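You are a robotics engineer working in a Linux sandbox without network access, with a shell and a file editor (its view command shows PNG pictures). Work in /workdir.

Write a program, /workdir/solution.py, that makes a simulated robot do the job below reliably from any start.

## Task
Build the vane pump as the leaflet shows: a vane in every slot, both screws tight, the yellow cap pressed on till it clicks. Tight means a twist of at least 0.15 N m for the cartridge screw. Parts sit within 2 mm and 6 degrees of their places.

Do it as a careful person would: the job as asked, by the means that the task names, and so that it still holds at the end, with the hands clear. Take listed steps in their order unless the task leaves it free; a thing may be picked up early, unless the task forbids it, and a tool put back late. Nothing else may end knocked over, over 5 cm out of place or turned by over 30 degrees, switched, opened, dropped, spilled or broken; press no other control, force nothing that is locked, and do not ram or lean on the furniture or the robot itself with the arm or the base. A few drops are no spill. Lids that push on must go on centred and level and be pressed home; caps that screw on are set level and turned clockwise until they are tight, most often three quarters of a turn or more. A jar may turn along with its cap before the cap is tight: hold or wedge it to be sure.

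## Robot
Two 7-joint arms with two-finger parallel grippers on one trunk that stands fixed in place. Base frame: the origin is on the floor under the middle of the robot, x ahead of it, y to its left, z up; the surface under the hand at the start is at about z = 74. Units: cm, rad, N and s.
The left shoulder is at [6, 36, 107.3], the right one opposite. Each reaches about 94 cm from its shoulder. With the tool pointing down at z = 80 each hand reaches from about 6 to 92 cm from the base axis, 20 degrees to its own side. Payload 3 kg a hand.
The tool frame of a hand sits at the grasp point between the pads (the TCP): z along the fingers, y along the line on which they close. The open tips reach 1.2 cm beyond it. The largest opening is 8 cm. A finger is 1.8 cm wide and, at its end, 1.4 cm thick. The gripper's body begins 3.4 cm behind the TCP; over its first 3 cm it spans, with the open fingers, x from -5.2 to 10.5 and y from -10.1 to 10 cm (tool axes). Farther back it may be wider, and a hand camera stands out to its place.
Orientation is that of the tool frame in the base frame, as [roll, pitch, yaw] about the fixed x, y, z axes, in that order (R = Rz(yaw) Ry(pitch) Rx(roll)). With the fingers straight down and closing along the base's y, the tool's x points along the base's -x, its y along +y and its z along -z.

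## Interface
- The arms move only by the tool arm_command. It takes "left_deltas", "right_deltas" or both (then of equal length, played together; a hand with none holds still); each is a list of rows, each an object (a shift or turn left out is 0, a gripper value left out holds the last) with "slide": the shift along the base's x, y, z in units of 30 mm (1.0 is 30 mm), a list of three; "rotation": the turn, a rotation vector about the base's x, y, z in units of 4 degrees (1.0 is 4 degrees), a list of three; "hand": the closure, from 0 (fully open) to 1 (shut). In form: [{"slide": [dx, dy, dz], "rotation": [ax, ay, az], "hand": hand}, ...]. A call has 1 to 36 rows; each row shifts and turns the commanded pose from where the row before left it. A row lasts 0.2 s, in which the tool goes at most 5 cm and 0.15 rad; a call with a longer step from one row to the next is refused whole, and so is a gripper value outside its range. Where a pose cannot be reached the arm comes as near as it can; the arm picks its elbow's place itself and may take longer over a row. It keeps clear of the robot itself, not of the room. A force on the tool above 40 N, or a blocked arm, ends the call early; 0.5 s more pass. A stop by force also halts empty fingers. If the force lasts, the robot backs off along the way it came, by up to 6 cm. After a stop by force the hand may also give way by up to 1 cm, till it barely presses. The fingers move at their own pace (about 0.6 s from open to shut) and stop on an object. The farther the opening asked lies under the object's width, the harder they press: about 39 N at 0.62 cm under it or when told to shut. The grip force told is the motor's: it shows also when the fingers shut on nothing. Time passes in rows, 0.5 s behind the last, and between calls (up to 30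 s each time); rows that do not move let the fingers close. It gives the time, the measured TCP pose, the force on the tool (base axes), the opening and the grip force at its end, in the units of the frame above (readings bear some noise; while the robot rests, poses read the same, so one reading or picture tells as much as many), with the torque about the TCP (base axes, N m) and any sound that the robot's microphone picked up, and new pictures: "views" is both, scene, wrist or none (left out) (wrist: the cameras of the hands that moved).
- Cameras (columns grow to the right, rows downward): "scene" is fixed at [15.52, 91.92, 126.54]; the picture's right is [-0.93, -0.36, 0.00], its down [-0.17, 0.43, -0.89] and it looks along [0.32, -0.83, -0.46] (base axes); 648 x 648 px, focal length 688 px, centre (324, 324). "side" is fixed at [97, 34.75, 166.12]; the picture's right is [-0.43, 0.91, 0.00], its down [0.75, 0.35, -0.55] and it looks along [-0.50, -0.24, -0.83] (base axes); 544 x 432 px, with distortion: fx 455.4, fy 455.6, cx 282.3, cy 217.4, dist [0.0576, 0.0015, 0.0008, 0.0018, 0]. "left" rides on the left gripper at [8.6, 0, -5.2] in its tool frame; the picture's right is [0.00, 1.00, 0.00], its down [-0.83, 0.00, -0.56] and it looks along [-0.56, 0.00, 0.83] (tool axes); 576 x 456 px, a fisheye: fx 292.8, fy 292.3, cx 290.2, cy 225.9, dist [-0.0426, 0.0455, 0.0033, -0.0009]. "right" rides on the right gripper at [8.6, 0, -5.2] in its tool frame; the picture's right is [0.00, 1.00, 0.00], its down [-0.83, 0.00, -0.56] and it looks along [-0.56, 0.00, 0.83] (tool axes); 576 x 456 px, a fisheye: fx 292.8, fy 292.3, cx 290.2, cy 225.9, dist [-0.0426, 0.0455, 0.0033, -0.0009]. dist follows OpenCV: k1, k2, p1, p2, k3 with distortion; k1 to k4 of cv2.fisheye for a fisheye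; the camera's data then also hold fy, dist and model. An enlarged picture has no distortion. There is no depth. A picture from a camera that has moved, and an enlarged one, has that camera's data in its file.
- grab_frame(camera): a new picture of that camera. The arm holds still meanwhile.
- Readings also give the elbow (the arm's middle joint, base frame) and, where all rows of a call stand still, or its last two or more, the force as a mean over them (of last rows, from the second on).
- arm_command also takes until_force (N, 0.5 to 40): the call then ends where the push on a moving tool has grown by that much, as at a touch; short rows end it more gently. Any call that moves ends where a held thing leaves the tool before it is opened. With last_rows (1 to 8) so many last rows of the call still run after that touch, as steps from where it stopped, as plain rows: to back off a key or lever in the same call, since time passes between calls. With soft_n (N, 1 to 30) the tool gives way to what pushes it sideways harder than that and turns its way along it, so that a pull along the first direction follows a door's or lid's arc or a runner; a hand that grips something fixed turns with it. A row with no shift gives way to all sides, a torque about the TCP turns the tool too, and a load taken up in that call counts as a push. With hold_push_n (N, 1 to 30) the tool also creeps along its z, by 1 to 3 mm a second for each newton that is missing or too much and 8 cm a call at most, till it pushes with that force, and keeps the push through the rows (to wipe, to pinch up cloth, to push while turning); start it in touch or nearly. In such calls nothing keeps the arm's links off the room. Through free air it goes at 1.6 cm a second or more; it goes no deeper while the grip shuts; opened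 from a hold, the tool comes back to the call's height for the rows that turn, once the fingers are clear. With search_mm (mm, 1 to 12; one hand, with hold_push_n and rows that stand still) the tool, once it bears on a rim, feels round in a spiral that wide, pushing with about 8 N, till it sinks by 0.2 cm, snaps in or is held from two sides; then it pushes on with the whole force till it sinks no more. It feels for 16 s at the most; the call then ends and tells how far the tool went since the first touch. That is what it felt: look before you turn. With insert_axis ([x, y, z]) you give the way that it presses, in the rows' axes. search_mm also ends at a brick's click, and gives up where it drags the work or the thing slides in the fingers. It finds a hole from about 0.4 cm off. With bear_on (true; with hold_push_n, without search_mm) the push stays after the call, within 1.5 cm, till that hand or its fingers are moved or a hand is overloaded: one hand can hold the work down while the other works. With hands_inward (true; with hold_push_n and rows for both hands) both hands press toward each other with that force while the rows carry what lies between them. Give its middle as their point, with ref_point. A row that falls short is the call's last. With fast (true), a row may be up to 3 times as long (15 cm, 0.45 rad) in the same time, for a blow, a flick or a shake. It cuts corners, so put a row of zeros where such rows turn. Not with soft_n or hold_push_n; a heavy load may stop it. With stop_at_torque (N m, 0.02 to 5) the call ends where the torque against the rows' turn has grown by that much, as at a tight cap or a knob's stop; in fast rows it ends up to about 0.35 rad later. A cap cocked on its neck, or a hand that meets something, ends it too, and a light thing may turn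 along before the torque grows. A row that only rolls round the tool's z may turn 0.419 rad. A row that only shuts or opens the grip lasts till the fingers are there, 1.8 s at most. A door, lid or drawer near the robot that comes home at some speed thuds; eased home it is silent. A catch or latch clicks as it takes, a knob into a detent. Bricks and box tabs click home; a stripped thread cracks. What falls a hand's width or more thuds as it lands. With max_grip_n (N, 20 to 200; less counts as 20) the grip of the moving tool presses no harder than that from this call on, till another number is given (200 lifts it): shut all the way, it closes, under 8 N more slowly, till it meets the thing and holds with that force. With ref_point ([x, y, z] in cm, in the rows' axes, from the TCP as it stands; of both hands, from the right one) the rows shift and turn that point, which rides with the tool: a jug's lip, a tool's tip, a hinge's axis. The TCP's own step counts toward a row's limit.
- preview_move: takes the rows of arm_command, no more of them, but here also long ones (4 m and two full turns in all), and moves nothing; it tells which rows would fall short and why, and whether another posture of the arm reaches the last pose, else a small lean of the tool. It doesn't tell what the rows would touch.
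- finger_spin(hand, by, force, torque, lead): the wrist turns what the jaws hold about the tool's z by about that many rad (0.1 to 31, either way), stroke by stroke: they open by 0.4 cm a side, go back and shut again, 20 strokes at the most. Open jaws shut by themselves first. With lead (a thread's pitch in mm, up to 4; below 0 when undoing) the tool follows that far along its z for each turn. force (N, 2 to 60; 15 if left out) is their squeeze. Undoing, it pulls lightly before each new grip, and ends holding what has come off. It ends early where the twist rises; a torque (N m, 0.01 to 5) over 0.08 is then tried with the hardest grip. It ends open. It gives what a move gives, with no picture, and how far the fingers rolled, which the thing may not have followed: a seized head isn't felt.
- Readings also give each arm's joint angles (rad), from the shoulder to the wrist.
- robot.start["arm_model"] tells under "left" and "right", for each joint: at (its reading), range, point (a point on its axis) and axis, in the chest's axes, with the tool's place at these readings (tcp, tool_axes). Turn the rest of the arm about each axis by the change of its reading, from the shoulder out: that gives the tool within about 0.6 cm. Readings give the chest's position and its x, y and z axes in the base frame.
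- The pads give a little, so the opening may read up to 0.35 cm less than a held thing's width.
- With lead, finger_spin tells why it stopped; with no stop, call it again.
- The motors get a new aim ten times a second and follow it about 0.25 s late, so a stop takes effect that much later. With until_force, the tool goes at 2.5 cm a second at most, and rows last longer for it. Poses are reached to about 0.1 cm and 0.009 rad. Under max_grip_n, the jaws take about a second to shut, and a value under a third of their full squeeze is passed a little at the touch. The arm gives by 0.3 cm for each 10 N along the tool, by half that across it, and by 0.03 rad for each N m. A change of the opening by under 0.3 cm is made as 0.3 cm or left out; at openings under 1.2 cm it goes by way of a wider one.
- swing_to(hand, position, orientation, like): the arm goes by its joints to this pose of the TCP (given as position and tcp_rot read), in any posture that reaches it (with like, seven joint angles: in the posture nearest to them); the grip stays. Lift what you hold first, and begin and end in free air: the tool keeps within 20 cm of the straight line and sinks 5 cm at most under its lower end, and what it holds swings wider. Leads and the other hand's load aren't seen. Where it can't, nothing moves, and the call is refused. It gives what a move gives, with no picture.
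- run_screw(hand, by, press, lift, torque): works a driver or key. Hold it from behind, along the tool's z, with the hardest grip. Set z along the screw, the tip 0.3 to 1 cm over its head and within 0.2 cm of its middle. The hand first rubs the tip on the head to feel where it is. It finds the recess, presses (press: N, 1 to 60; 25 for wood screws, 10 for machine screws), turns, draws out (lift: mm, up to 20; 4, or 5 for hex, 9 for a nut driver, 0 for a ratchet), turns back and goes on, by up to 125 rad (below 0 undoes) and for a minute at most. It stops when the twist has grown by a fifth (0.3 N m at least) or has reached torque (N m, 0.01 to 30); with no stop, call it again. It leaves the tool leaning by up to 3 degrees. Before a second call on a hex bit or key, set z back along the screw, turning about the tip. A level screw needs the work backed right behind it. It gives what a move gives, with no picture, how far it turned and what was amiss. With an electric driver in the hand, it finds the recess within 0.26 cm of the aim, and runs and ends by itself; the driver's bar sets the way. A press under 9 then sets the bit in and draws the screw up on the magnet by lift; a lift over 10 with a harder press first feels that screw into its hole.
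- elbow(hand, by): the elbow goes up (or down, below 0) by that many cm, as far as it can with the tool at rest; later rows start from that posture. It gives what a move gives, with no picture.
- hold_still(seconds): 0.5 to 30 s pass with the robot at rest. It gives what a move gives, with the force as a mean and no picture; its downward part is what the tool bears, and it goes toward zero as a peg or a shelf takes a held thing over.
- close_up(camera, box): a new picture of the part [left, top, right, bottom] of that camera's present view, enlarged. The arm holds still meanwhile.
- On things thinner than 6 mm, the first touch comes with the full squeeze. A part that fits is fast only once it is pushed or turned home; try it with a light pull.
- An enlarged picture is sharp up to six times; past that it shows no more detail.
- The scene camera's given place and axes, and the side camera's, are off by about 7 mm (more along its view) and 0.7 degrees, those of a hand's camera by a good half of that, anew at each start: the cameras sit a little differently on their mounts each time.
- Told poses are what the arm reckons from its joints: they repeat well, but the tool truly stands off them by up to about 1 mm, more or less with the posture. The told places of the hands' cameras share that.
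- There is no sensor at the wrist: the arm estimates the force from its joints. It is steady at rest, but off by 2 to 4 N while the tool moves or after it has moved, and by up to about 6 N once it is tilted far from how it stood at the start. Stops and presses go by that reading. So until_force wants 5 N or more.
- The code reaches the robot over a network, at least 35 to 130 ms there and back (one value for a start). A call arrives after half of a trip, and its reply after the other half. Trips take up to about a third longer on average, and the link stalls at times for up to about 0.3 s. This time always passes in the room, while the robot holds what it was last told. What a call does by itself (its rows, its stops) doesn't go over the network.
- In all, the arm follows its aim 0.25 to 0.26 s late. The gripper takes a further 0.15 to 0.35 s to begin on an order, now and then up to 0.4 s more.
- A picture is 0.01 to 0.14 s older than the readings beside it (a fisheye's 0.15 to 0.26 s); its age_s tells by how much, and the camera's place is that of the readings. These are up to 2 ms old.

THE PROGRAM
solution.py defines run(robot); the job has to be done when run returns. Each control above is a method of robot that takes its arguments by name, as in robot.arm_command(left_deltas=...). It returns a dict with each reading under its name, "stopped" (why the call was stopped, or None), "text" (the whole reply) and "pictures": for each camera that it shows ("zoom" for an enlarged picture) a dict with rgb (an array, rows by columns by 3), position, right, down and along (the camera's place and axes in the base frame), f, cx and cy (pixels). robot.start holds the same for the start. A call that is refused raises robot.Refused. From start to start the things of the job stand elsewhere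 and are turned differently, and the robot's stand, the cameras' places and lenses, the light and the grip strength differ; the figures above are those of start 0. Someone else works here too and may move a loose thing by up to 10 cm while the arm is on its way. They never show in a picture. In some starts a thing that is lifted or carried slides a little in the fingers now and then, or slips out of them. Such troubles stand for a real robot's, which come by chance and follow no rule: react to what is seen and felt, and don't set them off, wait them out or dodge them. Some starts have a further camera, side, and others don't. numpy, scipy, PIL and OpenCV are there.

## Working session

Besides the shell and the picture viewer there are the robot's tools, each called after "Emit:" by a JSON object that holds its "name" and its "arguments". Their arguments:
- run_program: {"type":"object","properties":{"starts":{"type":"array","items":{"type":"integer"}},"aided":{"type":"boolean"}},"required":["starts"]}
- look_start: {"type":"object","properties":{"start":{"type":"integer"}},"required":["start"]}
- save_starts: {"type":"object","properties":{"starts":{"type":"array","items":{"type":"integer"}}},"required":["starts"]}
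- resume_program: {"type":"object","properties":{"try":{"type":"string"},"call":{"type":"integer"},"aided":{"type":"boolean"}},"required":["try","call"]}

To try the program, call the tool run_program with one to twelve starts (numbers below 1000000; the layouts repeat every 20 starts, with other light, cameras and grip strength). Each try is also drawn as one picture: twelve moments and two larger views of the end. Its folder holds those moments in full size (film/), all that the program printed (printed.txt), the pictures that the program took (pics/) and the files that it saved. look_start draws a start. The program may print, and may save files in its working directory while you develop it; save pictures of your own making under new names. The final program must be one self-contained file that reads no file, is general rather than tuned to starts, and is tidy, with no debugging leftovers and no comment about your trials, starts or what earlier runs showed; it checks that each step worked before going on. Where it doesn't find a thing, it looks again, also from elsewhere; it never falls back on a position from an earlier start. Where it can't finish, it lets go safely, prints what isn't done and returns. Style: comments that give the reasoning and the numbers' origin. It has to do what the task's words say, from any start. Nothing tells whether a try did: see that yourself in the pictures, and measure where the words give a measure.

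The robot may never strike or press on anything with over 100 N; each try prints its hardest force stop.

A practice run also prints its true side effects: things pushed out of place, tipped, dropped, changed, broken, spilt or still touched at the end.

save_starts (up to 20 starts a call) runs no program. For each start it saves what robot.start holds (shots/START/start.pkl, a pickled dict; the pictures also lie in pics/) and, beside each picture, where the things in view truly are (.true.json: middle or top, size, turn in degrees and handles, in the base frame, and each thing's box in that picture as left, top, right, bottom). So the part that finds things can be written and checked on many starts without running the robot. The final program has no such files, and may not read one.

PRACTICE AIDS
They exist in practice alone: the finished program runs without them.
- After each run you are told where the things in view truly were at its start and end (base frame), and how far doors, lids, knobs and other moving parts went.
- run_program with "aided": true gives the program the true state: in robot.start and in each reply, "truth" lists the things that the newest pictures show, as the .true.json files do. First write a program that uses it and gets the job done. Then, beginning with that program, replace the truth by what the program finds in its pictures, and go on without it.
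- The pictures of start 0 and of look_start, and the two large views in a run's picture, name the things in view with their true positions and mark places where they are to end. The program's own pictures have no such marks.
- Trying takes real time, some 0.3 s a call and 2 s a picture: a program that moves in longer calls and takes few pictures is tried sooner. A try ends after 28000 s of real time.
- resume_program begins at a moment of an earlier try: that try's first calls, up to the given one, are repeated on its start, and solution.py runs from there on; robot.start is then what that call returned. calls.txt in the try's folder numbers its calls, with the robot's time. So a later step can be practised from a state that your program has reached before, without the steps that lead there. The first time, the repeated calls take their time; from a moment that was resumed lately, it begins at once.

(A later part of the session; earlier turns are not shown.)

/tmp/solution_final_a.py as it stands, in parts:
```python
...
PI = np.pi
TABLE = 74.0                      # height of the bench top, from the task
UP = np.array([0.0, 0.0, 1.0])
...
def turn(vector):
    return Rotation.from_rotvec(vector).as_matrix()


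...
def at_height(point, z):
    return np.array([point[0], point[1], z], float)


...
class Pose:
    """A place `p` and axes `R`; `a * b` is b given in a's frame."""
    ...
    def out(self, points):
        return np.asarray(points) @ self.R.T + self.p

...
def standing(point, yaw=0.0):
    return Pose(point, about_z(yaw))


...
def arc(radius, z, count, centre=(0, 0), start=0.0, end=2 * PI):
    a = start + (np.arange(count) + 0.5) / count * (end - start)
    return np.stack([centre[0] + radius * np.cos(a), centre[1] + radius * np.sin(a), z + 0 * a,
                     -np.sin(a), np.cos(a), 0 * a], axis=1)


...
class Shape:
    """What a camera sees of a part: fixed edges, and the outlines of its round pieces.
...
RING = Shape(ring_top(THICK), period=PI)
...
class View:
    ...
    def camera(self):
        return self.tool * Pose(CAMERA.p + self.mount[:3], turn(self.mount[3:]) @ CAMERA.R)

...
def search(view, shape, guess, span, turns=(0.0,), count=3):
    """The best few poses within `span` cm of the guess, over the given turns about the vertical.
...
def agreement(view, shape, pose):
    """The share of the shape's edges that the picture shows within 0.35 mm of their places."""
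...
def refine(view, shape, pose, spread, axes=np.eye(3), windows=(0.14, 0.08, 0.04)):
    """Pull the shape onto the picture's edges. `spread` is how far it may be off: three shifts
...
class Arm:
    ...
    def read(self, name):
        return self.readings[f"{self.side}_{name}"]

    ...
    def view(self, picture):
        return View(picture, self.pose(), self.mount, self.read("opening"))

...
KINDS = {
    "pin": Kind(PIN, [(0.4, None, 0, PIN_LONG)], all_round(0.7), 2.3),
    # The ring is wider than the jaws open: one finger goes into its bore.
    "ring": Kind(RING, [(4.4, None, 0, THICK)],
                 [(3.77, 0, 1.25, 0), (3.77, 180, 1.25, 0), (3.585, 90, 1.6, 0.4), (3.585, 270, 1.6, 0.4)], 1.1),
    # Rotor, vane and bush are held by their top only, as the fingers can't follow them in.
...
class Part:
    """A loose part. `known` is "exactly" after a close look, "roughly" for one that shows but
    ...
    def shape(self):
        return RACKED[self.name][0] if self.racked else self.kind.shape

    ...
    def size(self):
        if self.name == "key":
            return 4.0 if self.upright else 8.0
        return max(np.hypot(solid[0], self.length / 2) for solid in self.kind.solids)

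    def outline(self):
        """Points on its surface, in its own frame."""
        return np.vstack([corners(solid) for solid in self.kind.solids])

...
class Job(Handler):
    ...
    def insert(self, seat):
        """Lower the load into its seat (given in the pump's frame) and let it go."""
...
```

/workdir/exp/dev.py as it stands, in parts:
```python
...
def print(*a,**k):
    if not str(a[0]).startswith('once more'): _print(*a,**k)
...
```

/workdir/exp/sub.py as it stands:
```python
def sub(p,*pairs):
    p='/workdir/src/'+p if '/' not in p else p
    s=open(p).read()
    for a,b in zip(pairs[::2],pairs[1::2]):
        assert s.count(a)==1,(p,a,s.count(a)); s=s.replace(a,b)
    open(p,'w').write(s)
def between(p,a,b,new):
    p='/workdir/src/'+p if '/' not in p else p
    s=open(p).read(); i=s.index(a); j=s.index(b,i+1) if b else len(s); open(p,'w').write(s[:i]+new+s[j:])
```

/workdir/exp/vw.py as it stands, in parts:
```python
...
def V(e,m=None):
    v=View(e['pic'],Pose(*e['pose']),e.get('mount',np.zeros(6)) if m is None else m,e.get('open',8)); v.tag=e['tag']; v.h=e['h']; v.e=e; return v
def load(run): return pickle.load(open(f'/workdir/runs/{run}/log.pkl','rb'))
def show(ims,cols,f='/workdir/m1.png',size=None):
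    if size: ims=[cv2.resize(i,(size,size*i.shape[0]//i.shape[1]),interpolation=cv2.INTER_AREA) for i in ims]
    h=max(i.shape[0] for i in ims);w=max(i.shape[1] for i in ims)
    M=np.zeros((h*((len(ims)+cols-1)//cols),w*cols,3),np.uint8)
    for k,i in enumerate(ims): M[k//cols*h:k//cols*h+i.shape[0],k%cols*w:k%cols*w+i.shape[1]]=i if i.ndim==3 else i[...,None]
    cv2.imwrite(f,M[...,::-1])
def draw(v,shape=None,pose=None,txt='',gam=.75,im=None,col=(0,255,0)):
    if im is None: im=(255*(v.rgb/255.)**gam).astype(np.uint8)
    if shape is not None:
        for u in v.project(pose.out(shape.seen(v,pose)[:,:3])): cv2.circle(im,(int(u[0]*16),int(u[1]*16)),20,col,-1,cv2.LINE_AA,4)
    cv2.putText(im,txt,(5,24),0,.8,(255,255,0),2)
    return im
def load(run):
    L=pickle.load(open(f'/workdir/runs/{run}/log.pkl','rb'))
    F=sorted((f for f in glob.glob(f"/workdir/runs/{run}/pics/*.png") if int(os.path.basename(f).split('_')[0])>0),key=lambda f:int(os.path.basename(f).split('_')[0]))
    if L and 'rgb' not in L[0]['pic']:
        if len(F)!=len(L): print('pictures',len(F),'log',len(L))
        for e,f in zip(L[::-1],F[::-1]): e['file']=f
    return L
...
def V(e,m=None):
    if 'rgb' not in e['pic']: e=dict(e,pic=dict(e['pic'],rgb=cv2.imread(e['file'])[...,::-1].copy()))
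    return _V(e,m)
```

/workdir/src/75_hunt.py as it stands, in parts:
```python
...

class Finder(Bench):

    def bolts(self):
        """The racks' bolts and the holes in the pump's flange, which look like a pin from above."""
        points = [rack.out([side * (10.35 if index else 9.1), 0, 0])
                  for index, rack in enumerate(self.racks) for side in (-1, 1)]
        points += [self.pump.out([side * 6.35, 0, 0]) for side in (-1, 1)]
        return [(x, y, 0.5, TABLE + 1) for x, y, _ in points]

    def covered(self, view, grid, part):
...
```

```bash
cd /workdir && cat exp/pick.py | head -30; grep -n -E 'guess#|strays#' runs/039_start2/out.txt | tail -22 | cut -c1-140; echo; grep -E 'guess#|strays#' runs/039_start0/out.txt | tail -12 | cut -c1-140; echo;  grep -E 'guess#|strays#' runs/039_start7/out.txt | tail -8 | cut -c1-140
```

```text
#!/usr/bin/env python3
"pick.py COLS SIZE run:n run:n ... [-g|-n]"
exec(open('/workdir/exp/vw.py').read())
import io,contextlib
a=[x for x in sys.argv[1:] if x not in('-g','-n')]; ims=[]
for x in a[2:]:
    r,n=x.split(':'); r=r if 'start' in r else r.replace('_','_start')
    with contextlib.redirect_stdout(io.StringIO()): L=load(r)
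    e=[e for e in L if e['n']<=int(n)][-1]; v=V(e); im=draw(v,txt=f"{r.split('start')[1]}:{e['n']} "+' '.join(f'{f[3]:.2f}' for f in e['fits']))
    for sh,g,p,q in e['fits'] if '-n' not in sys.argv else ():
        if sh in globals():
            if '-g' in sys.argv: draw(v,globals()[sh],Pose(*g),im=im,col=(255,0,0))
            draw(v,globals()[sh],Pose(*p),im=im)
    ims.append(im)
show(ims,int(a[0]),size=int(a[1]))
1018:[928]  strays#928 []
1031:[956]  strays#932 []
1032:[956]  strays#935 []
1033:[956]  strays#938 [(49.5, -5.0)]
1034:[956]  strays#941 [(49.8, -5.1)]
1035:[956]  strays#947 []
1036:[956]  strays#950 []
1037:[956]  strays#953 [(49.5, -4.2)]
1038:[956]  strays#956 [(49.9, -4.6)]
1041:[959]   guess#959 cap racked=False mid=[49.51 -4.62 74.6 ] lean=0 q=0.00 cover=0.88
1043:[959]   guess#959 cap racked=False mid=[49.33 -4.68 76.1 ] lean=0 q=0.00 cover=0.90
1046:[962]  strays#959 [(49.5, -4.8)]
1066:[977]   guess#977 cap racked=False mid=[43.79 -7.3  74.6 ] lean=0 q=0.00 cover=0.00
1067:[977]  strays#977 []
1069:[980]  strays#980 [(49.3, -5.6)]
1072:[983]   guess#983 cap racked=False mid=[49.02 -5.79 74.6 ] lean=0 q=0.00 cover=0.92
1132:[1045]   guess#1045 cap racked=False mid=[ 50.85 -14.    74.6 ] lean=0 q=0.00 cover=0.95
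1191:[1106]   guess#1106 cap racked=False mid=[ 50.89 -14.03  74.6 ] lean=0 q=0.00 cover=0.95
1211:[1125]   guess#1125 cap racked=False mid=[ 51.34 -12.93  74.6 ] lean=0 q=0.00 cover=0.61
1212:[1125]  strays#1125 []
1214:[1128]  strays#1128 [(50.9, -14.2)]
1217:[1131]   guess#1131 cap racked=False mid=[ 50.93 -14.06  74.6 ] lean=0 q=0.00 cover=0.95

[393]   guess#393 ring racked=False mid=[50.99 13.08 75.1 ] lean=0 q=0.00 cover=0.71
[393]   guess#393 ring racked=False mid=[50.79 12.89 76.6 ] lean=0 q=0.00 cover=0.74
[393]  strays#393 [(51.9, 11.0)]
[396]  strays#396 [(52.4, 11.3)]
[424]  strays#400 []
[424]  strays#403 []
[424]  strays#406 [(52.2, 11.2)]
[424]  strays#409 [(52.5, 11.6)]
[424]  strays#415 []
[424]  strays#418 []
[424]  strays#421 []
[424]  strays#424 []

[402]  strays#378 []
[402]  strays#381 []
[402]  strays#384 [(50.4, 6.5)]
[402]  strays#387 [(50.9, 6.9)]
[402]  strays#393 []
[402]  strays#396 []
[402]  strays#399 [(51.5, 8.2)]
[402]  strays#402 [(51.2, 8.8)]
```

```bash
cd /workdir && python3 exp/pick.py 4 420 039_2:959 039_2:1045 039_2:1048 039_3:1102 039_0:166 039_0:393 039_7:182 039_7:367 039_10:1160 039_10:1270 039_10:1273 039_10:1278 -n; grep -E 'strays#' runs/039_start10/out.txt | head -24 | cut -c1-170
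```

```text
[126]  strays#126 []
[129]  strays#129 []
[159]  strays#135 []
[159]  strays#138 []
[159]  strays#141 []
[159]  strays#144 [(31.6, 36.4)]
[159]  strays#150 [(22.7, -52.9)]
[159]  strays#153 [(50.5, -11.8)]
[159]  strays#156 [(45.7, -6.2), (52.2, 19.1), (54.5, 0.3), (56.9, -1.6)]
[159]  strays#159 [(44.1, 0.7), (56.7, -2.1)]
[165]  strays#162 []
[168]  strays#168 []
[173]  strays#173 []
[176]  strays#176 []
[184]  strays#181 []
[189]  strays#189 []
[194]  strays#194 [(22.6, -52.8)]
[199]  strays#199 []
[212]  strays#212 [(22.6, -52.9)]
[215]  strays#215 [(22.6, -52.9)]
[245]  strays#221 []
[245]  strays#224 []
[245]  strays#227 []
[245]  strays#230 [(57.6, -3.1)]
```

View /workdir/m1.png

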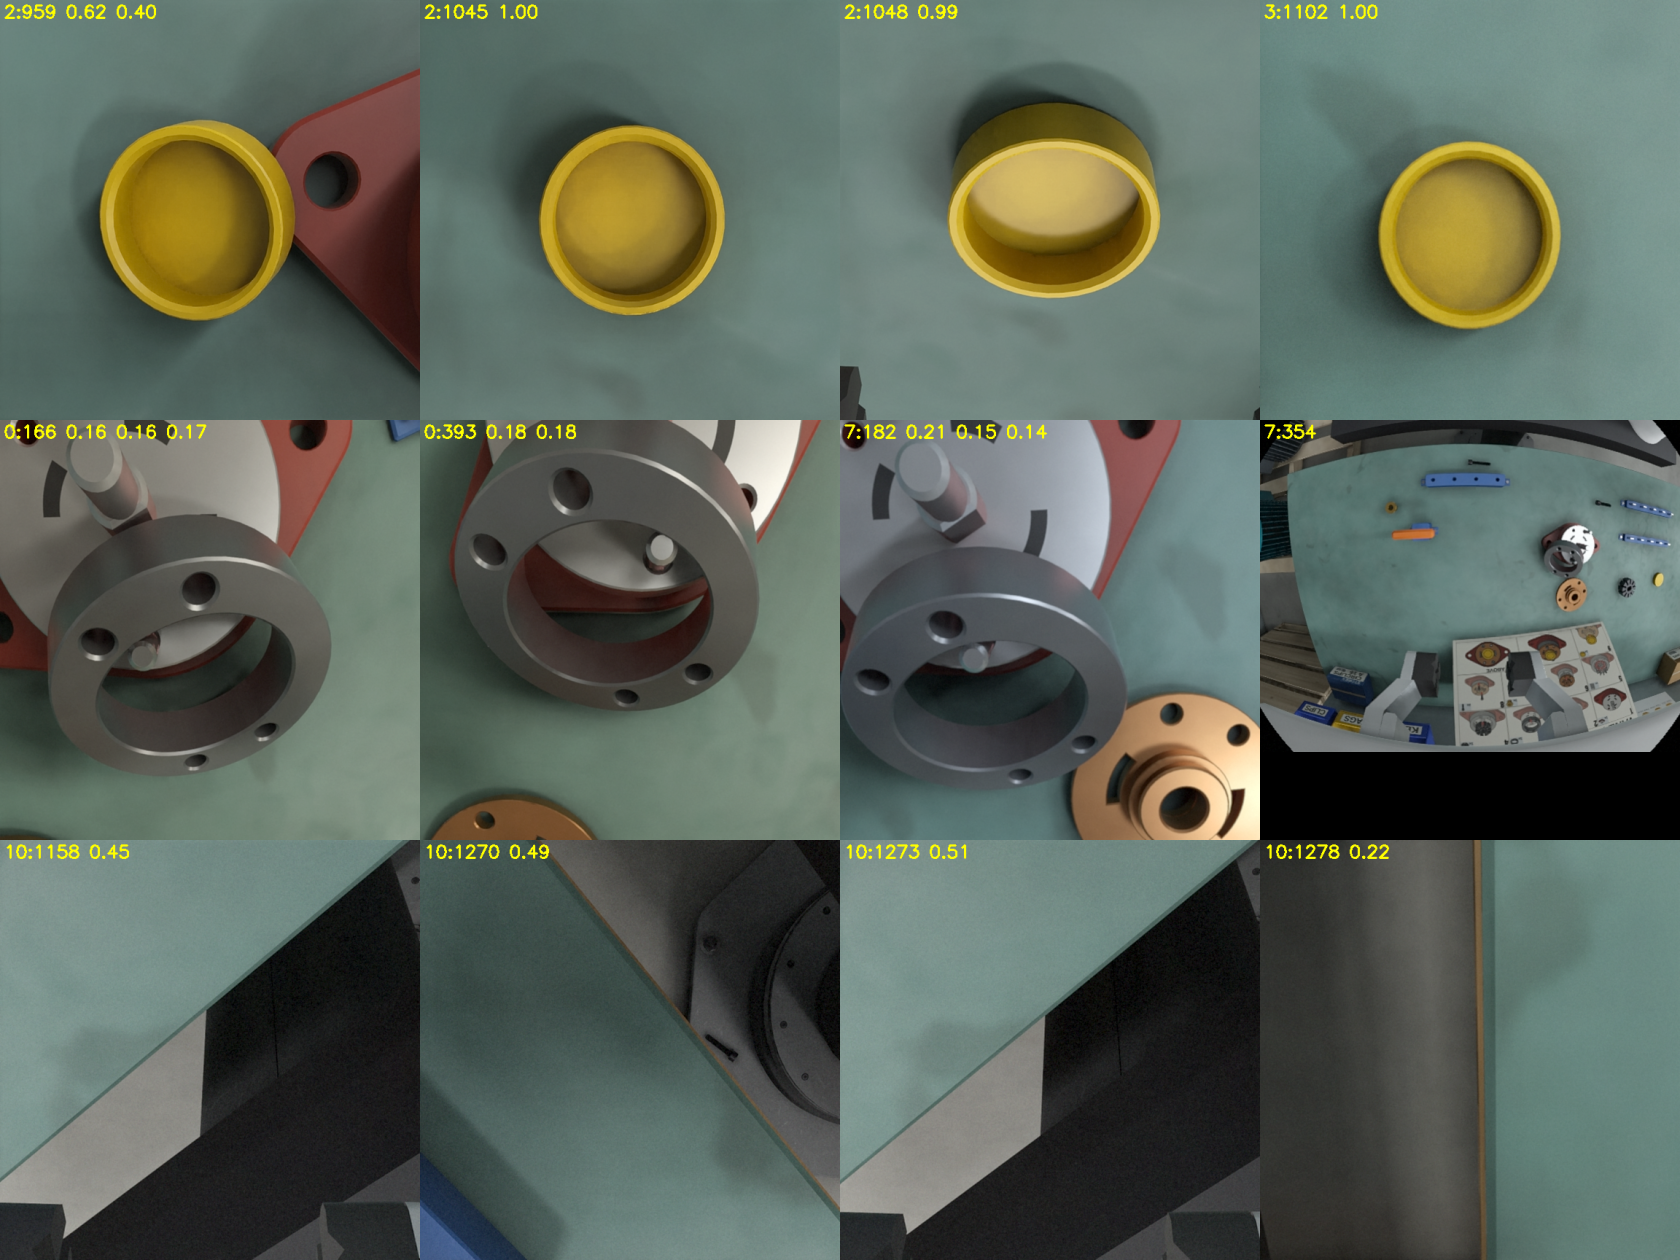

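```bash
cd /workdir && cat exp/vw.py; grep -E 'locate#|strays#' runs/039_start0/out.txt | sed -n '/#166/,$p' | grep -v 'strays#.*\[\]' | cut -c1-110 | awk '{print $2,$3,$4,$5,$6}' | uniq -w 11 | tr '\n' ';'; echo; grep -E 'locate#|strays#' runs/039_start7/out.txt | sed -n '/#182/,$p' | grep -v 'strays#.*\[\]' | cut -c1-110 | awk '{print $2,$3,$4,$5,$6}' | uniq -w 11 | tr '\n' ';'; grep -l 'found .* roughly' runs/0[23]*/out.txt | xargs grep -h -o -E 'found (ring|plate|cap|rotor) roughly' | sort | uniq -c
```

```text
import sys,pickle,glob,time,os
for f in sorted(glob.glob('/workdir/src/[0-9]*.py')): exec(compile(open(f).read(),f,'exec'))
np.set_printoptions(precision=3,suppress=True,linewidth=170)
MR=np.array([-.407,.08,.285,.0048,.0011,.0037])
def V(e,m=None):
    v=View(e['pic'],Pose(*e['pose']),e.get('mount',np.zeros(6)) if m is None else m,e.get('open',8)); v.tag=e['tag']; v.h=e['h']; v.e=e; return v
def load(run): return pickle.load(open(f'/workdir/runs/{run}/log.pkl','rb'))
def show(ims,cols,f='/workdir/m1.png',size=None):
    if size: ims=[cv2.resize(i,(size,size*i.shape[0]//i.shape[1]),interpolation=cv2.INTER_AREA) for i in ims]
    h=max(i.shape[0] for i in ims);w=max(i.shape[1] for i in ims)
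    M=np.zeros((h*((len(ims)+cols-1)//cols),w*cols,3),np.uint8)
    for k,i in enumerate(ims): M[k//cols*h:k//cols*h+i.shape[0],k%cols*w:k%cols*w+i.shape[1]]=i if i.ndim==3 else i[...,None]
    cv2.imwrite(f,M[...,::-1])
def draw(v,shape=None,pose=None,txt='',gam=.75,im=None,col=(0,255,0)):
    if im is None: im=(255*(v.rgb/255.)**gam).astype(np.uint8)
    if shape is not None:
        for u in v.project(pose.out(shape.seen(v,pose)[:,:3])): cv2.circle(im,(int(u[0]*16),int(u[1]*16)),20,col,-1,cv2.LINE_AA,4)
    cv2.putText(im,txt,(5,24),0,.8,(255,255,0),2)
    return im
def load(run):
    L=pickle.load(open(f'/workdir/runs/{run}/log.pkl','rb'))
    F=sorted((f for f in glob.glob(f"/workdir/runs/{run}/pics/*.png") if int(os.path.basename(f).split('_')[0])>0),key=lambda f:int(os.path.basename(f).split('_')[0]))
    if L and 'rgb' not in L[0]['pic']:
        if len(F)!=len(L): print('pictures',len(F),'log',len(L))
        for e,f in zip(L[::-1],F[::-1]): e['file']=f
    return L
_V=V
def V(e,m=None):
    if 'rgb' not in e['pic']: e=dict(e,pic=dict(e['pic'],rgb=cv2.imread(e['file'])[...,::-1].copy()))
    return _V(e,m)
locate#166 RING [51.79 15.92 74.;strays#166 [(53.8, 14.5)]  ;strays#169 [(53.8, 14.6)]  ;locate#172 RING [51.54 14.31 74.;strays#172 [(53.6, 14.8)]  ;strays#182 [(53.5, 15.1)]  ;strays#185 [(54.0, 15.4)]  ;locate#212 RING [51.67 14.46 74.;strays#212 [(53.3, 14.8)]  ;strays#215 [(53.4, 14.9)]  ;strays#225 [(53.2, 14.9)]  ;strays#228 [(53.7, 15.4)]  ;locate#255 RING [51.46 13.68 74.;strays#258 [(53.0, 12.0)]  ;locate#261 RING [51.35 12.49 74.;strays#261 [(53.1, 12.4)]  ;strays#271 [(52.8, 12.1)]  ;strays#274 [(53.3, 12.5)]  ;locate#303 RING [51.62 12.96 74.;strays#303 [(53.4, 13.1)]  ;strays#306 [(53.4, 13.1)]  ;strays#316 [(53.1, 12.9)]  ;strays#319 [(53.6, 13.4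)]  ;locate#348 RING [51.18 12.31 74.;strays#348 [(53.0, 12.0)]  ;strays#351 [(53.0, 12.1)]  ;strays#361 [(52.7, 12.1)]  ;strays#364 [(53.2, 12.5)]  ;locate#393 RING [50.99 13.08 74.;strays#393 [(51.9, 11.0)]  ;strays#396 [(52.4, 11.3)]  ;strays#406 [(52.2, 11.2)]  ;strays#409 [(52.5, 11.6)]  ;
locate#182 RING [50. 8.28 74.;strays#185 [(51.1, 6.4)]  ;locate#188 RING [49.75 7.23 74.;strays#188 [(51.1, 6.8)]  ;strays#198 [(50.8, 6.4)]  ;strays#201 [(51.3, 6.8)]  ;strays#213 [(52.2, 8.5)]  ;strays#216 [(51.6, 8.9)]  ;locate#221 RING [49.41 7.13 74.;locate#235 RING [48.99 6.66 74.;strays#235 [(50.6, 6.1)]  ;strays#238 [(50.7, 6.4)]  ;strays#248 [(50.2, 5.8)]  ;strays#251 [(50.7, 6.4)]  ;strays#263 [(50.8, 7.5)]  ;strays#266 [(50.9, 7.6)]  ;locate#278 RING [48.68 7.65 74.;strays#278 [(50.1, 5.6)]  ;strays#281 [(50.2, 5.7)]  ;strays#291 [(49.5, 5.2)]  ;strays#294 [(50.1, 5.7)]  ;strays#306 [(50.5, 6.7)]  ;strays#309 [(50.5, 7.0)]  ;locate#323 RING [48.49 7.52 74.;strays#323 [(49.4, 5.3)]  ;strays#326 [(49.9, 5.4)]  ;strays#339 [(49.6, 5.3)]  ;strays#351 [(49.8, 6.2)]  ;strays#354 [(50.2, 6.8)]  ;locate#368 RING [49.07 7.41 74.;strays#371 [(51.0, 7.4)]  ;locate#374 RING [48.95 7.16 74.;strays#374 [(50.7, 6.7)]  ;strays#384 [(50.4, 6.5)]  ;strays#387 [(50.9, 6.9)]  ;strays#399 [(51.5, 8.2)]  ;strays#402 [(51.2, 8.8)]  ;      3 found cap roughly
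     12 found plate roughly
     17 found ring roughly
```

```bash
cd /workdir && cat > exp/r1.py <<'E'
exec(open('/workdir/exp/vw.py').read())
def fit_disc(view, part, point):
    rim, poses = Shape(part.shape.edges[:1]), []
    loose=[0.3,0.3,0.5,0.1,0.1,0]
    for z, lean in product(np.arange(TABLE, TABLE + 7, 0.8), np.arange(0.15, 1, 0.12)):
        poses += search(view, rim, Pose(at_height(point, z), turn([0, lean, 0])), 4.5, np.arange(0, 2 * PI, 0.25), 2)
    t=time.time()
    poses=[refine(view, rim, pose, loose, windows=(0.2,0.1,0.05)) for pose in poses]
    q=[agreement(view,rim,p) for p in poses]
    kept=[]
    for i in np.argsort(q)[::-1]:
        if all(np.linalg.norm(poses[i].p-k.p)>0.5 for k in kept) and len(kept)<6: kept.append(poses[i]); print('   ',poses[i].out(1.1*UP),round(poses[i].lean,2),round(q[i],2))
    t1=time.time(); res=[]
    for k in kept:
        best=max(((agreement(view,part.shape,p),p) for a in np.arange(0,PI,0.07) for p in [k*standing((0,0,0),a)]),key=lambda x:x[0])[1]
        p=refine(view,part.shape,best,[.3,.3,.5,.1,.1,.1],best.R,(0.2,0.14,0.08,0.04)); res.append((agreement(view,part.shape,p),p))
    print(' full',[round(r[0],2) for r in res],'t',round(t1-t,1),round(time.time()-t1,1))
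    return max(res,key=lambda r:r[0])
ims=[]
for r,n,pt in [('0',166,(53.8,14.5)),('0',393,(51.9,11)),('0',348,(53,12)),('7',188,(51.1,6.8)),('7',374,(50.7,6.7)),('7',278,(50.1,5.6))]:
    L=load('039_start'+r); v=V([e for e in L if e['n']==n][0]); t=time.time()
    part=Part('ring',Pose()); q,p=fit_disc(v,part,pt); print(r,n,p.out(1.1*UP),p.lean,q,time.time()-t)
    ims.append(draw(v,RING,p,f'{r}:{n} {q:.2f}'))
show(ims,3,size=450)
E
timeout 550 python3 exp/r1.py
```

```text
    [51.954 15.145 77.76 ] 0.69 0.97
    [52.448 14.181 75.727] 0.68 0.53
    [53.108 15.912 74.587] 0.77 0.52
    [52.746 15.062 76.336] 0.8 0.52
    [52.51  15.739 75.561] 0.66 0.49
    [53.541 14.853 74.58 ] 0.88 0.46
 full [0.84, 0.29, 0.29, 0.34, 0.25, 0.24] t 1.6 0.4
0 166 [52.005 15.126 77.701] 0.7010075687354358 0.8413332104682922 15.997941493988037
    [50.803 12.409 77.804] 0.61 0.87
    [50.26  12.357 79.408] 0.73 0.59
    [50.671 11.677 80.206] 0.89 0.5
    [50.736 11.457 80.71 ] 0.91 0.48
    [50.877 11.949 79.021] 0.81 0.46
    [51.502 12.779 75.669] 0.66 0.41
 full [0.31, 0.32, 0.33, 0.25, 0.25, 0.22] t 1.6 0.4
0 393 [50.682 11.705 80.102] 0.8851077772710728 0.334148108959198 16.09409475326538
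    [51.514 13.131 77.742] 0.7 0.99
    [51.478 13.132 77.721] 0.61 0.77
    [50.769 12.49  81.129] 0.84 0.57
    [50.345 13.895 79.933] 0.14 0.5
    [50.521 13.731 79.009] 0.11 0.44
    [50.584 12.205 82.276] 0.88 0.43
 full [0.8, 0.31, 0.34, 0.21, 0.25, 0.28] t 1.6 0.4
0 348 [51.548 13.11  77.661] 0.7092747636600106 0.7974398136138916 16.52319097518921
    [49.816  7.898 77.619] 0.66 0.97
    [49.385  8.085 78.31 ] 0.52 0.56
    [48.671  8.219 79.209] 0.1 0.5
    [55.722 11.369 80.34 ] 0.68 0.45
    [49.545  7.203 75.025] 0.44 0.43
    [56.272 10.828 80.286] 0.87 0.39
 full [0.77, 0.31, 0.19, 0.42, 0.25, 0.19] t 1.6 0.4
7 188 [49.859  7.885 77.536] 0.66191105822292 0.7726536989212036 15.88273024559021
    [49.473  7.693 78.53 ] 0.76 0.47
    [49.495  8.012 77.484] 0.66 0.46
    [49.049  7.086 75.186] 0.55 0.45
    [50.51   7.021 81.893] 0.67 0.44
    [49.081  7.296 75.688] 0.55 0.44
    [48.698  7.23  75.068] 0.45 0.42
 full [0.33, 0.5, 0.23, 0.23, 0.2, 0.23] t 1.7 0.5
7 374 [49.428  7.986 77.667] 0.7135436139306217 0.4995167553424835 17.320220470428467
    [48.181  6.086 81.057] 0.9 0.52
    [48.541  6.68  78.44 ] 0.77 0.49
    [47.553  8.087 80.825] 0.08 0.39
    [48.398  6.973 77.453] 0.4 0.38
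    [48.803  6.531 78.169] 0.67 0.38
    [48.421  6.879 77.496] 0.73 0.38
 full [0.32, 0.48, 0.25, 0.28, 0.34, 0.26] t 1.7 0.4
7 278 [48.566  6.753 78.249] 0.7771943999274289 0.47550371289253235 16.33588480949402
```

View /workdir/m1.png

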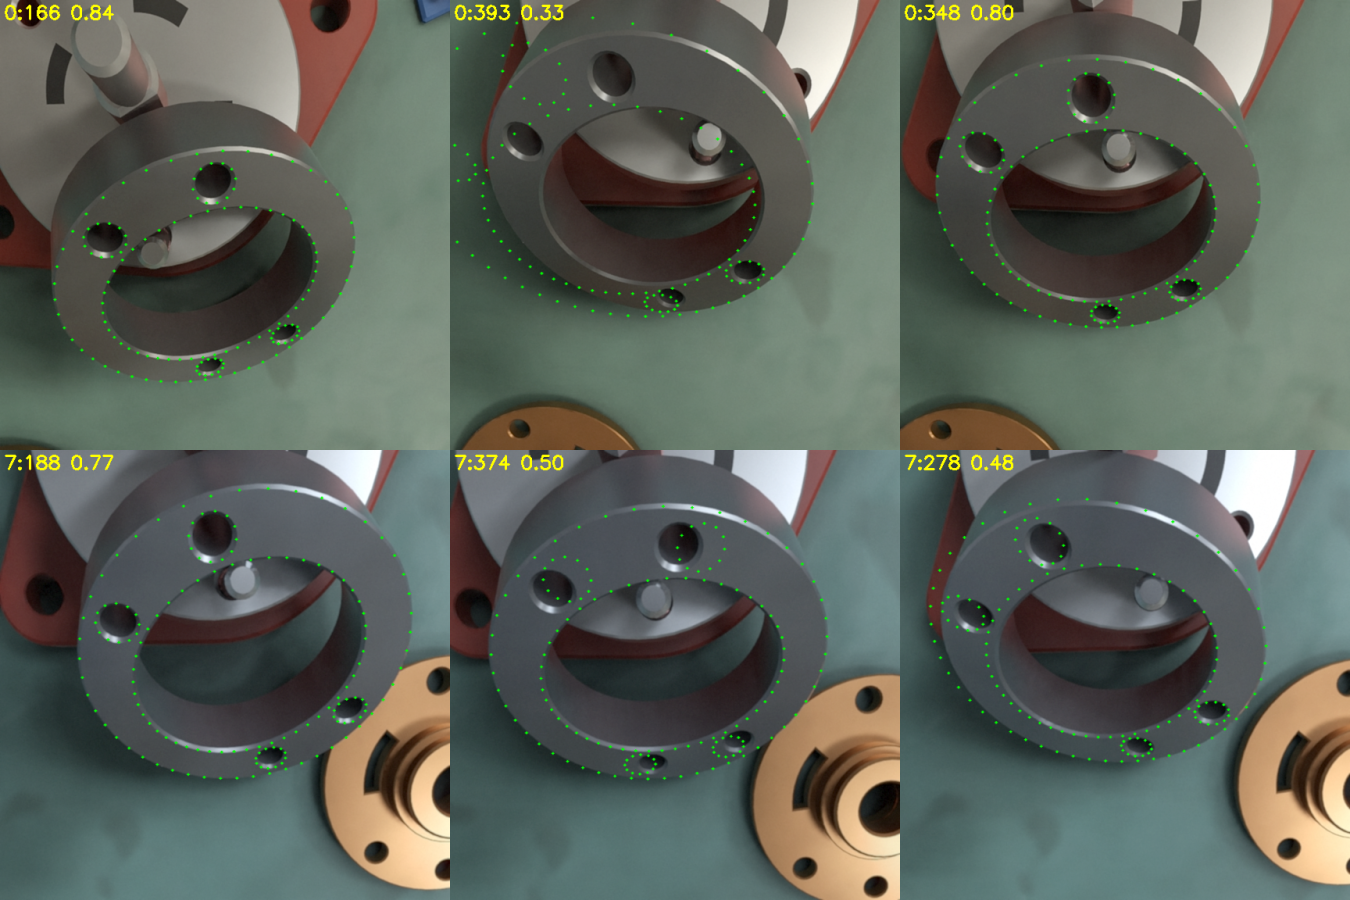

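```bash
cd /workdir && cat > exp/r1.py <<'E'
exec(open('/workdir/exp/vw.py').read())
def fit_disc(view, shape, point):
    def best(shape, poses, count):
        poses = [refine(view, shape, pose, [0.5, 0.5, 1.5, 0.2, 0.2, 0.1 * bool(shape.period)], view.camera().R,
                        (0.3, 0.2, 0.14, 0.08, 0.04)) for pose in poses]
        return sorted(poses, key=lambda pose: -agreement(view, shape, pose))[:count]

    rim, poses = Shape(shape.edges[:1]), []
    for z, lean in product(np.arange(TABLE, TABLE + 7, 0.8), np.arange(0.15, 1, 0.12)):
        poses += search(view, rim, Pose(at_height(point, z), turn([0, lean, 0])), 4.5, np.arange(0, 2 * PI, 0.25), 2)
    t=time.time()
    poses=best(rim,best(rim,poses,30),12)
    print('  ',[round(agreement(view,rim,p),2) for p in poses])
    poses=best(shape,[max((pose*standing((0,0,0),a) for a in np.arange(0,PI,0.06)),key=lambda p:agreement(view,shape,p)) for pose in poses],3)
    p=best(shape,poses,1)[0]
    print('  t',time.time()-t)
    return agreement(view,shape,p),p
ims=[]
for r,n,pt in [('0',166,(53.8,14.5)),('0',393,(51.9,11)),('0',348,(53,12)),('7',188,(51.1,6.8)),('7',374,(50.7,6.7)),('7',278,(50.1,5.6)),('7',323,(49.4,5.3)),('0',303,(53.4,13.1))]:
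    L=load('039_start'+r); v=V([e for e in L if e['n']==n][0]); t=time.time()
    q,p=fit_disc(v,RING,pt); print(r,n,p.out(1.1*UP),p.lean,q,time.time()-t)
    ims.append(draw(v,RING,p,f'{r}:{n} {q:.2f}'))
show(ims,4,size=380)
E
sed -i 's/\[0.5, 0.5, 1.5, 0.2, 0.2, 0.1 \* bool(shape.period)\]/[0.5, 0.5, 1.5, 0.2, 0.2, 0.2]/' exp/r1.py; timeout 550 python3 exp/r1.py; grep -E 'found (ring|plate|cap|rotor) roughly' runs/0[23]*/out.txt | grep -v '039_start[07]/' | cut -c6-110
```

```text
   [0.97, 0.97, 0.97, 0.97, 0.96, 0.96, 0.96, 0.96, 0.95, 0.95, 0.95, 0.95]
  t 4.2373151779174805
0 166 [52.005 15.126 77.701] 0.7010990315829521 0.8484147787094116 18.884369134902954
   [0.98, 0.97, 0.97, 0.97, 0.97, 0.97, 0.96, 0.94, 0.94, 0.92, 0.87, 0.87]
  t 4.350322246551514
0 393 [50.828 12.4   77.765] 0.7559258890954091 0.8610647916793823 19.02163004875183
   [0.99, 0.99, 0.99, 0.99, 0.97, 0.97, 0.79, 0.78, 0.77, 0.75, 0.75, 0.6]
  t 4.417705535888672
0 348 [51.549 13.111 77.656] 0.7085617534774946 0.8075986504554749 19.426422119140625
   [0.99, 0.97, 0.97, 0.96, 0.96, 0.96, 0.95, 0.95, 0.61, 0.59, 0.58, 0.56]
  t 4.623202800750732
7 188 [49.86   7.883 77.541] 0.6625684086916467 0.7864378690719604 18.172013759613037
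   [0.95, 0.95, 0.95, 0.95, 0.94, 0.92, 0.91, 0.83, 0.6, 0.56, 0.53, 0.53]
  t 4.151388883590698
7 374 [49.423  7.968 77.641] 0.7170231078867757 0.8160874247550964 18.85646080970764
   [0.93, 0.93, 0.61, 0.59, 0.58, 0.57, 0.57, 0.57, 0.56, 0.54, 0.53, 0.52]
  t 4.524396657943726
7 278 [48.65   6.793 77.705] 0.747635842026319 0.8342720866203308 19.067488193511963
   [0.92, 0.92, 0.9, 0.89, 0.88, 0.65, 0.61, 0.61, 0.6, 0.56, 0.56, 0.56]
  t 4.539618015289307
7 323 [48.278  6.571 77.732] 0.759528595685732 0.8325088024139404 17.99226403236389
   [0.99, 0.99, 0.99, 0.97, 0.97, 0.97, 0.97, 0.96, 0.95, 0.75, 0.72, 0.57]
  t 4.397812128067017
0 303 [51.857 13.655 77.648] 0.6968707496014035 0.8210062980651855 17.519843339920044
030_start29/out.txt:[1120]  found plate roughly  [69.31  8.36 74.  ] y169.4 l0.0
030_start29/out.txt:[1161]  found plate roughly  [69.41  8.29 74.  ] y177.3 l0.0
030_start29/out.txt:[1204]  found plate roughly  [69.37  8.21 74.  ] y165.3 l0.0
030_start29/out.txt:[1247]  found plate roughly  [69.47  8.25 74.  ] y149.4 l0.0
030_start29/out.txt:[1290]  found plate roughly  [69.49  8.27 74.  ] y150.2 l0.0
030_start29/out.txt:[1333]  found plate roughly  [69.55  8.3  74.  ] y149.7 l0.0
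030_start30/out.txt:[194]  found ring roughly  [39.81  0.79 74.  ] y70.1 l0.0
030_start30/out.txt:[246]  found ring roughly  [40.57  2.44 74.  ] y55.3 l0.0
030_start33/out.txt:[285]  found ring roughly  [46.77 -6.02 74.  ] y48.1 l0.0
039_start16/out.txt:[259]  found ring roughly  [61.78 -5.51 74.  ] y-135.3 l0.0
039_start17/out.txt:[384]  found plate roughly  [57.98  5.77 74.  ] y71.8 l0.0
039_start17/out.txt:[434]  found plate roughly  [59.96  4.22 74.  ] y53.7 l0.0
039_start2/out.txt:[580]  found plate roughly  [53.17 -7.41 74.  ] y160.9 l0.0
039_start2/out.txt:[962]  found cap roughly  [49.54 -4.77 74.  ] y134.7 l0.0
039_start3/out.txt:[336]  found ring roughly  [ 57.25 -24.01  74.  ] y-175.3 l0.0
039_start3/out.txt:[966]  found cap roughly  [46.35 -0.49 74.  ] y78.0 l0.0
039_start6/out.txt:[458]  found plate roughly  [48.99  5.58 74.  ] y64.7 l0.0
039_start6/out.txt:[505]  found plate roughly  [50.27  5.19 74.  ] y72.7 l0.0
039_start9/out.txt:[314]  found ring roughly  [ 63.36 -16.99  74.  ] y178.2 l0.0
039_start9/out.txt:[610]  found plate roughly  [68.34 -2.63 74.  ] y139.6 l0.0
039_start9/out.txt:[972]  found cap roughly  [72.1 -5.2 74. ] y108.2 l0.0
```

```bash
cd /workdir && python3 - <<'E'
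import sys; sys.path.insert(0,'exp')
from sub import *
sub('75_hunt.py',
'''class Finder(Bench):
''','''def fit_disc(view, shape, point):
    """The pose of a ring or plate that leans near the point, with x along its level diameter; or None.
    Its rim gives place and lean; the holes then tell the true fit from others of the same outline."""
    def best(shape, poses, count):
        poses = [refine(view, shape, pose, [0.5, 0.5, 1.5, 0.2, 0.2, 0.2], view.camera().R,
                        (0.3, 0.2, 0.14, 0.08, 0.04)) for pose in poses]
        # The level rims of the pump's own parts are of the same size.
        poses = [pose for pose in poses if 0.1 < pose.lean < 1.2]
        return sorted(poses, key=lambda pose: -agreement(view, shape, pose))[:count]

    rim, poses = Shape(shape.edges[:1]), []
    for z, lean in product(np.arange(TABLE, TABLE + 9, 0.8), np.arange(0.15, 1, 0.12)):
        poses += search(view, rim, Pose(at_height(point, z), turn([0, lean, 0])), 4.5, np.arange(0, 2 * PI, 0.25), 2)
    poses = [max((pose * standing((0, 0, 0), angle) for angle in np.arange(0, PI, 0.06)),
                 key=lambda pose: agreement(view, shape, pose)) for pose in best(rim, best(rim, poses, 40), 20)]
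    for pose in best(shape, best(shape, poses, 3), 1):
        if agreement(view, shape, pose) > 0.6:
            return pose * standing((0, 0, 0), np.arctan2(-pose.R[2, 0], pose.R[2, 1]))
    return None


class Finder(Bench):
''')
E
cat > exp/r2.py <<'E'
exec(open('/workdir/exp/vw.py').read())
import re
_ag=agreement; last=[0,None,None]
def agreement(v,s,p):
    q=_ag(v,s,p); last[:]=q,s,p; return q
ims=[]
def before_line(run,n,name):
    T=open(f'runs/{run}/out.txt').read().split('\n'); ns=[]
    for l in T:
        if l.startswith(f'[{n}]  found'): pt=[float(x) for x in re.search(r'roughly +\[([^\]]*)\]',l).group(1).split()][:2]; break
        m=re.search(r'locate#(\d+) '+name.upper()+' ',l)
        if m: ns.append(int(m.group(1)))
    return ns[-1],pt
cases=[('030_start29',1120,'plate'),('030_start30',194,'ring'),('030_start33',285,'ring'),('039_start16',259,'ring'),('039_start17',384,'plate'),('039_start17',434,'plate'),('039_start2',580,'plate'),('039_start3',336,'ring'),('039_start6',458,'plate'),('039_start6',505,'plate'),('039_start9',314,'ring'),('039_start9',610,'plate')]
for r,n,name in cases[int(sys.argv[1])::2]:
    k,pt=before_line(r,n,name); v=V([e for e in load(r) if e['n']==k][0]); t=time.time()
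    p=fit_disc(v,KINDS[name].shape,pt); print(r,k,name,p and (p.out(1.1*UP),round(p.lean,2),p.R[2,0].round(3)),round(last[0],2),round(time.time()-t),flush=True)
    cv2.imwrite(f'/tmp/d_{r}_{k}.png',draw(v,last[1],last[2],f'{r[-7:]}:{k} {last[0]:.2f}')[...,::-1])
E
rm -f /tmp/d_*.png; export OMP_NUM_THREADS=1 OPENBLAS_NUM_THREADS=1; (timeout 550 python3 exp/r2.py 0 & timeout 550 python3 exp/r2.py 1; wait); python3 - <<'E'
exec(open('/workdir/exp/vw.py').read())
show([cv2.imread(f)[...,::-1] for f in sorted(glob.glob('/tmp/d_*.png'))],4,size=360)
E
```

```text
030_start30 166 ring (array([40.421,  0.788, 75.855]), 0.2, np.float64(0.0)) 0.88 25
030_start29 1120 plate None 0.6 26
039_start16 259 ring (array([60.84 , -4.836, 77.141]), 0.52, np.float64(0.0)) 0.9 24
030_start33 255 ring (array([47.197, -6.762, 75.563]), 0.11, np.float64(0.0)) 0.92 26
039_start17 406 plate (array([59.848,  4.342, 75.804]), 0.17, np.float64(-0.0)) 0.83 25
039_start17 384 plate (array([57.901,  5.977, 77.78 ]), 0.77, np.float64(0.0)) 0.79 25
039_start3 306 ring (array([ 57.04 , -23.173,  75.545]), 0.11, np.float64(0.0)) 0.91 23
039_start2 550 plate (array([53.295, -7.129, 75.753]), 0.16, np.float64(-0.0)) 0.88 25
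039_start6 474 plate (array([49.826,  5.483, 75.945]), 0.21, np.float64(0.0)) 0.92 27
039_start6 458 plate (array([48.696,  5.341, 77.822]), 0.74, np.float64(0.0)) 0.76 29
039_start9 610 plate (array([65.53 , -6.724, 84.432]), 0.53, np.float64(0.0)) 0.6 30
039_start9 284 ring (array([ 63.153, -16.156,  76.872]), 0.45, np.float64(0.0)) 0.89 28
```

View /workdir/m1.png

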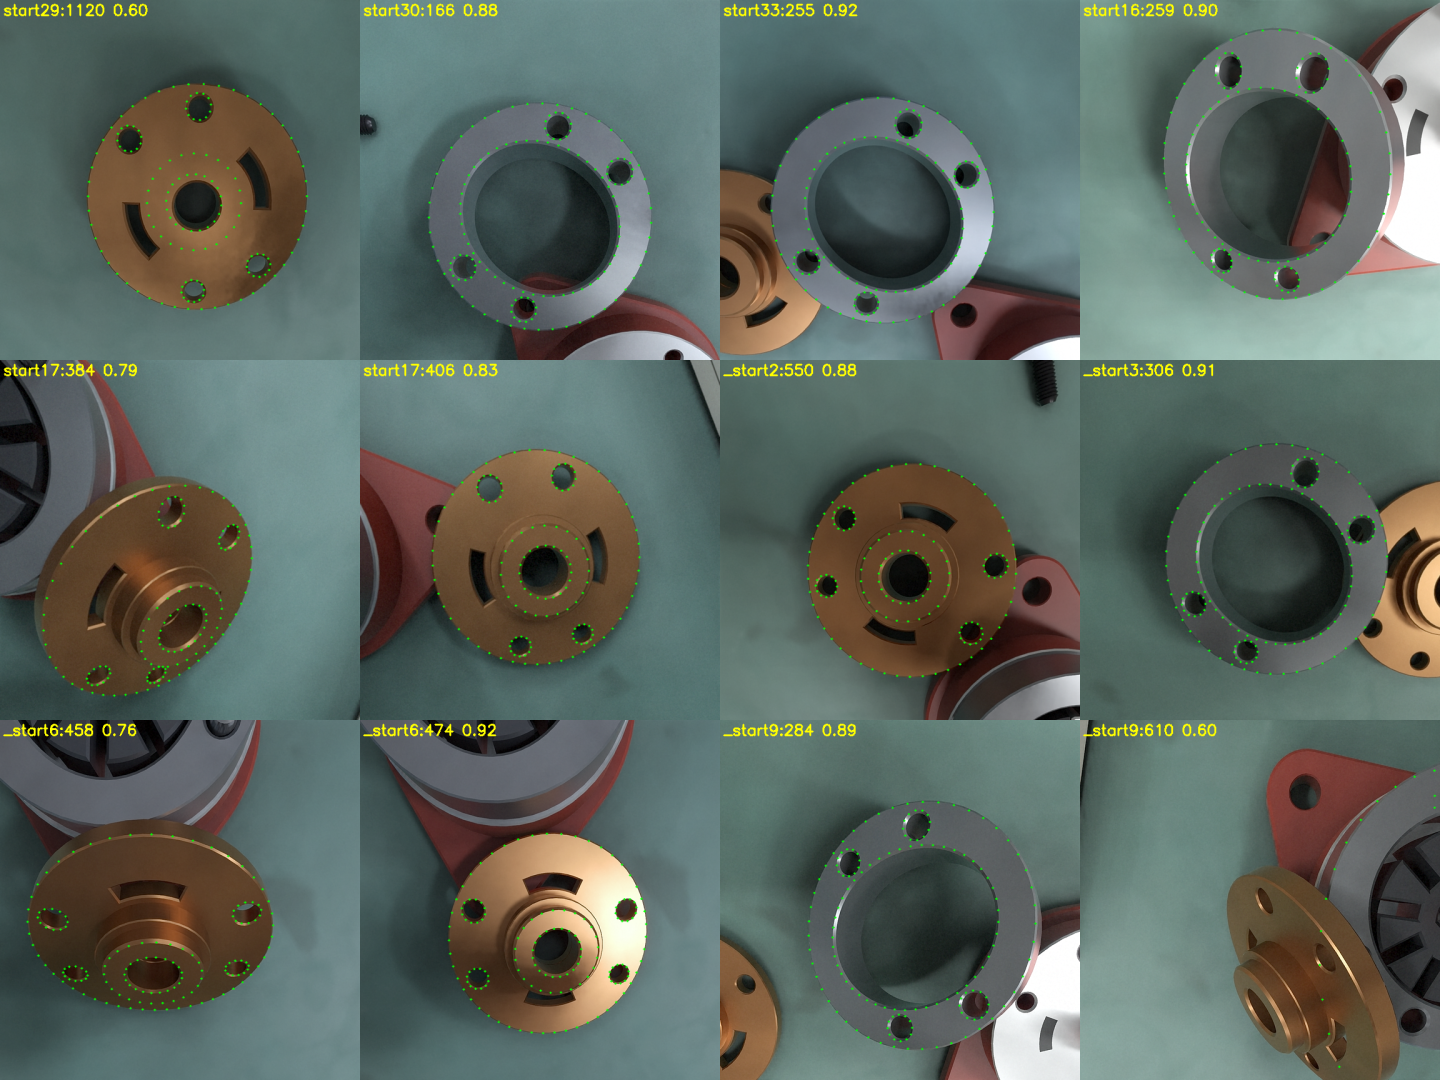

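```bash
cd /workdir && cat > exp/c1.py <<'E'
exec(open('/workdir/exp/vw.py').read())
for r,n in [('2',1045),('2',1048),('3',1102),('3',1105),('3',1020),('2',798),('2',801),('10',1742),('10',1745)]:
    e=[e for e in load('039_start'+r) if e['n']==n]
    if not e: continue
    v=V(e[0]); p=Pose(*max(e[0]['fits'],key=lambda f:f[3])[2])
    print(r,n,' '.join(f"{x:.2f}:{agreement(v,Shape([arc(x,1.2,40)]),p):.1f}" for x in np.arange(1.7,2.16,.03)))
E
timeout 200 python3 exp/c1.py
```

```text
2 1045 1.70:0.3 1.73:0.2 1.76:0.3 1.79:0.8 1.82:1.0 1.85:0.4 1.88:0.0 1.91:0.1 1.94:0.7 1.97:0.9 2.00:0.1 2.03:0.0 2.06:0.0 2.09:0.1 2.12:0.9 2.15:1.0
2 1048 1.70:0.4 1.73:0.4 1.76:0.3 1.79:0.2 1.82:0.2 1.85:0.1 1.88:0.2 1.91:0.6 1.94:1.0 1.97:1.0 2.00:0.4 2.03:0.0 2.06:0.2 2.09:0.9 2.12:1.0 2.15:0.6
3 1102 1.70:0.6 1.73:0.6 1.76:0.6 1.79:0.9 1.82:0.9 1.85:0.5 1.88:0.0 1.91:0.0 1.94:0.8 1.97:0.9 2.00:0.0 2.03:0.0 2.06:0.0 2.09:0.0 2.12:1.0 2.15:1.0
3 1105 1.70:0.4 1.73:0.4 1.76:0.4 1.79:0.3 1.82:0.2 1.85:0.2 1.88:0.2 1.91:0.3 1.94:0.8 1.97:0.9 2.00:0.4 2.03:0.0 2.06:0.1 2.09:0.7 2.12:0.8 2.15:0.9
3 1020 1.70:0.4 1.73:0.3 1.76:0.2 1.79:0.2 1.82:0.2 1.85:0.3 1.88:0.7 1.91:0.9 1.94:0.8 1.97:0.5 2.00:0.3 2.03:0.4 2.06:0.7 2.09:0.9 2.12:0.6 2.15:0.6
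2 798 1.70:0.0 1.73:0.0 1.76:0.0 1.79:0.0 1.82:0.0 1.85:0.0 1.88:0.0 1.91:0.0 1.94:0.0 1.97:0.0 2.00:0.0 2.03:1.0 2.06:1.0 2.09:0.0 2.12:1.0 2.15:1.0
2 801 1.70:0.0 1.73:0.0 1.76:0.0 1.79:0.0 1.82:0.0 1.85:0.0 1.88:0.0 1.91:0.0 1.94:0.0 1.97:0.0 2.00:0.3 2.03:0.5 2.06:0.4 2.09:0.4 2.12:0.6 2.15:0.6
10 1742 1.70:0.0 1.73:0.0 1.76:0.0 1.79:0.0 1.82:0.0 1.85:0.0 1.88:0.0 1.91:0.0 1.94:0.0 1.97:0.0 2.00:0.1 2.03:1.0 2.06:0.8 2.09:0.0 2.12:1.0 2.15:1.0
10 1745 1.70:0.0 1.73:0.0 1.76:0.0 1.79:0.0 1.82:0.0 1.85:0.0 1.88:0.0 1.91:0.0 1.94:0.0 1.97:0.0 2.00:0.3 2.03:0.8 2.06:0.6 2.09:0.5 2.12:0.4 2.15:0.4
```

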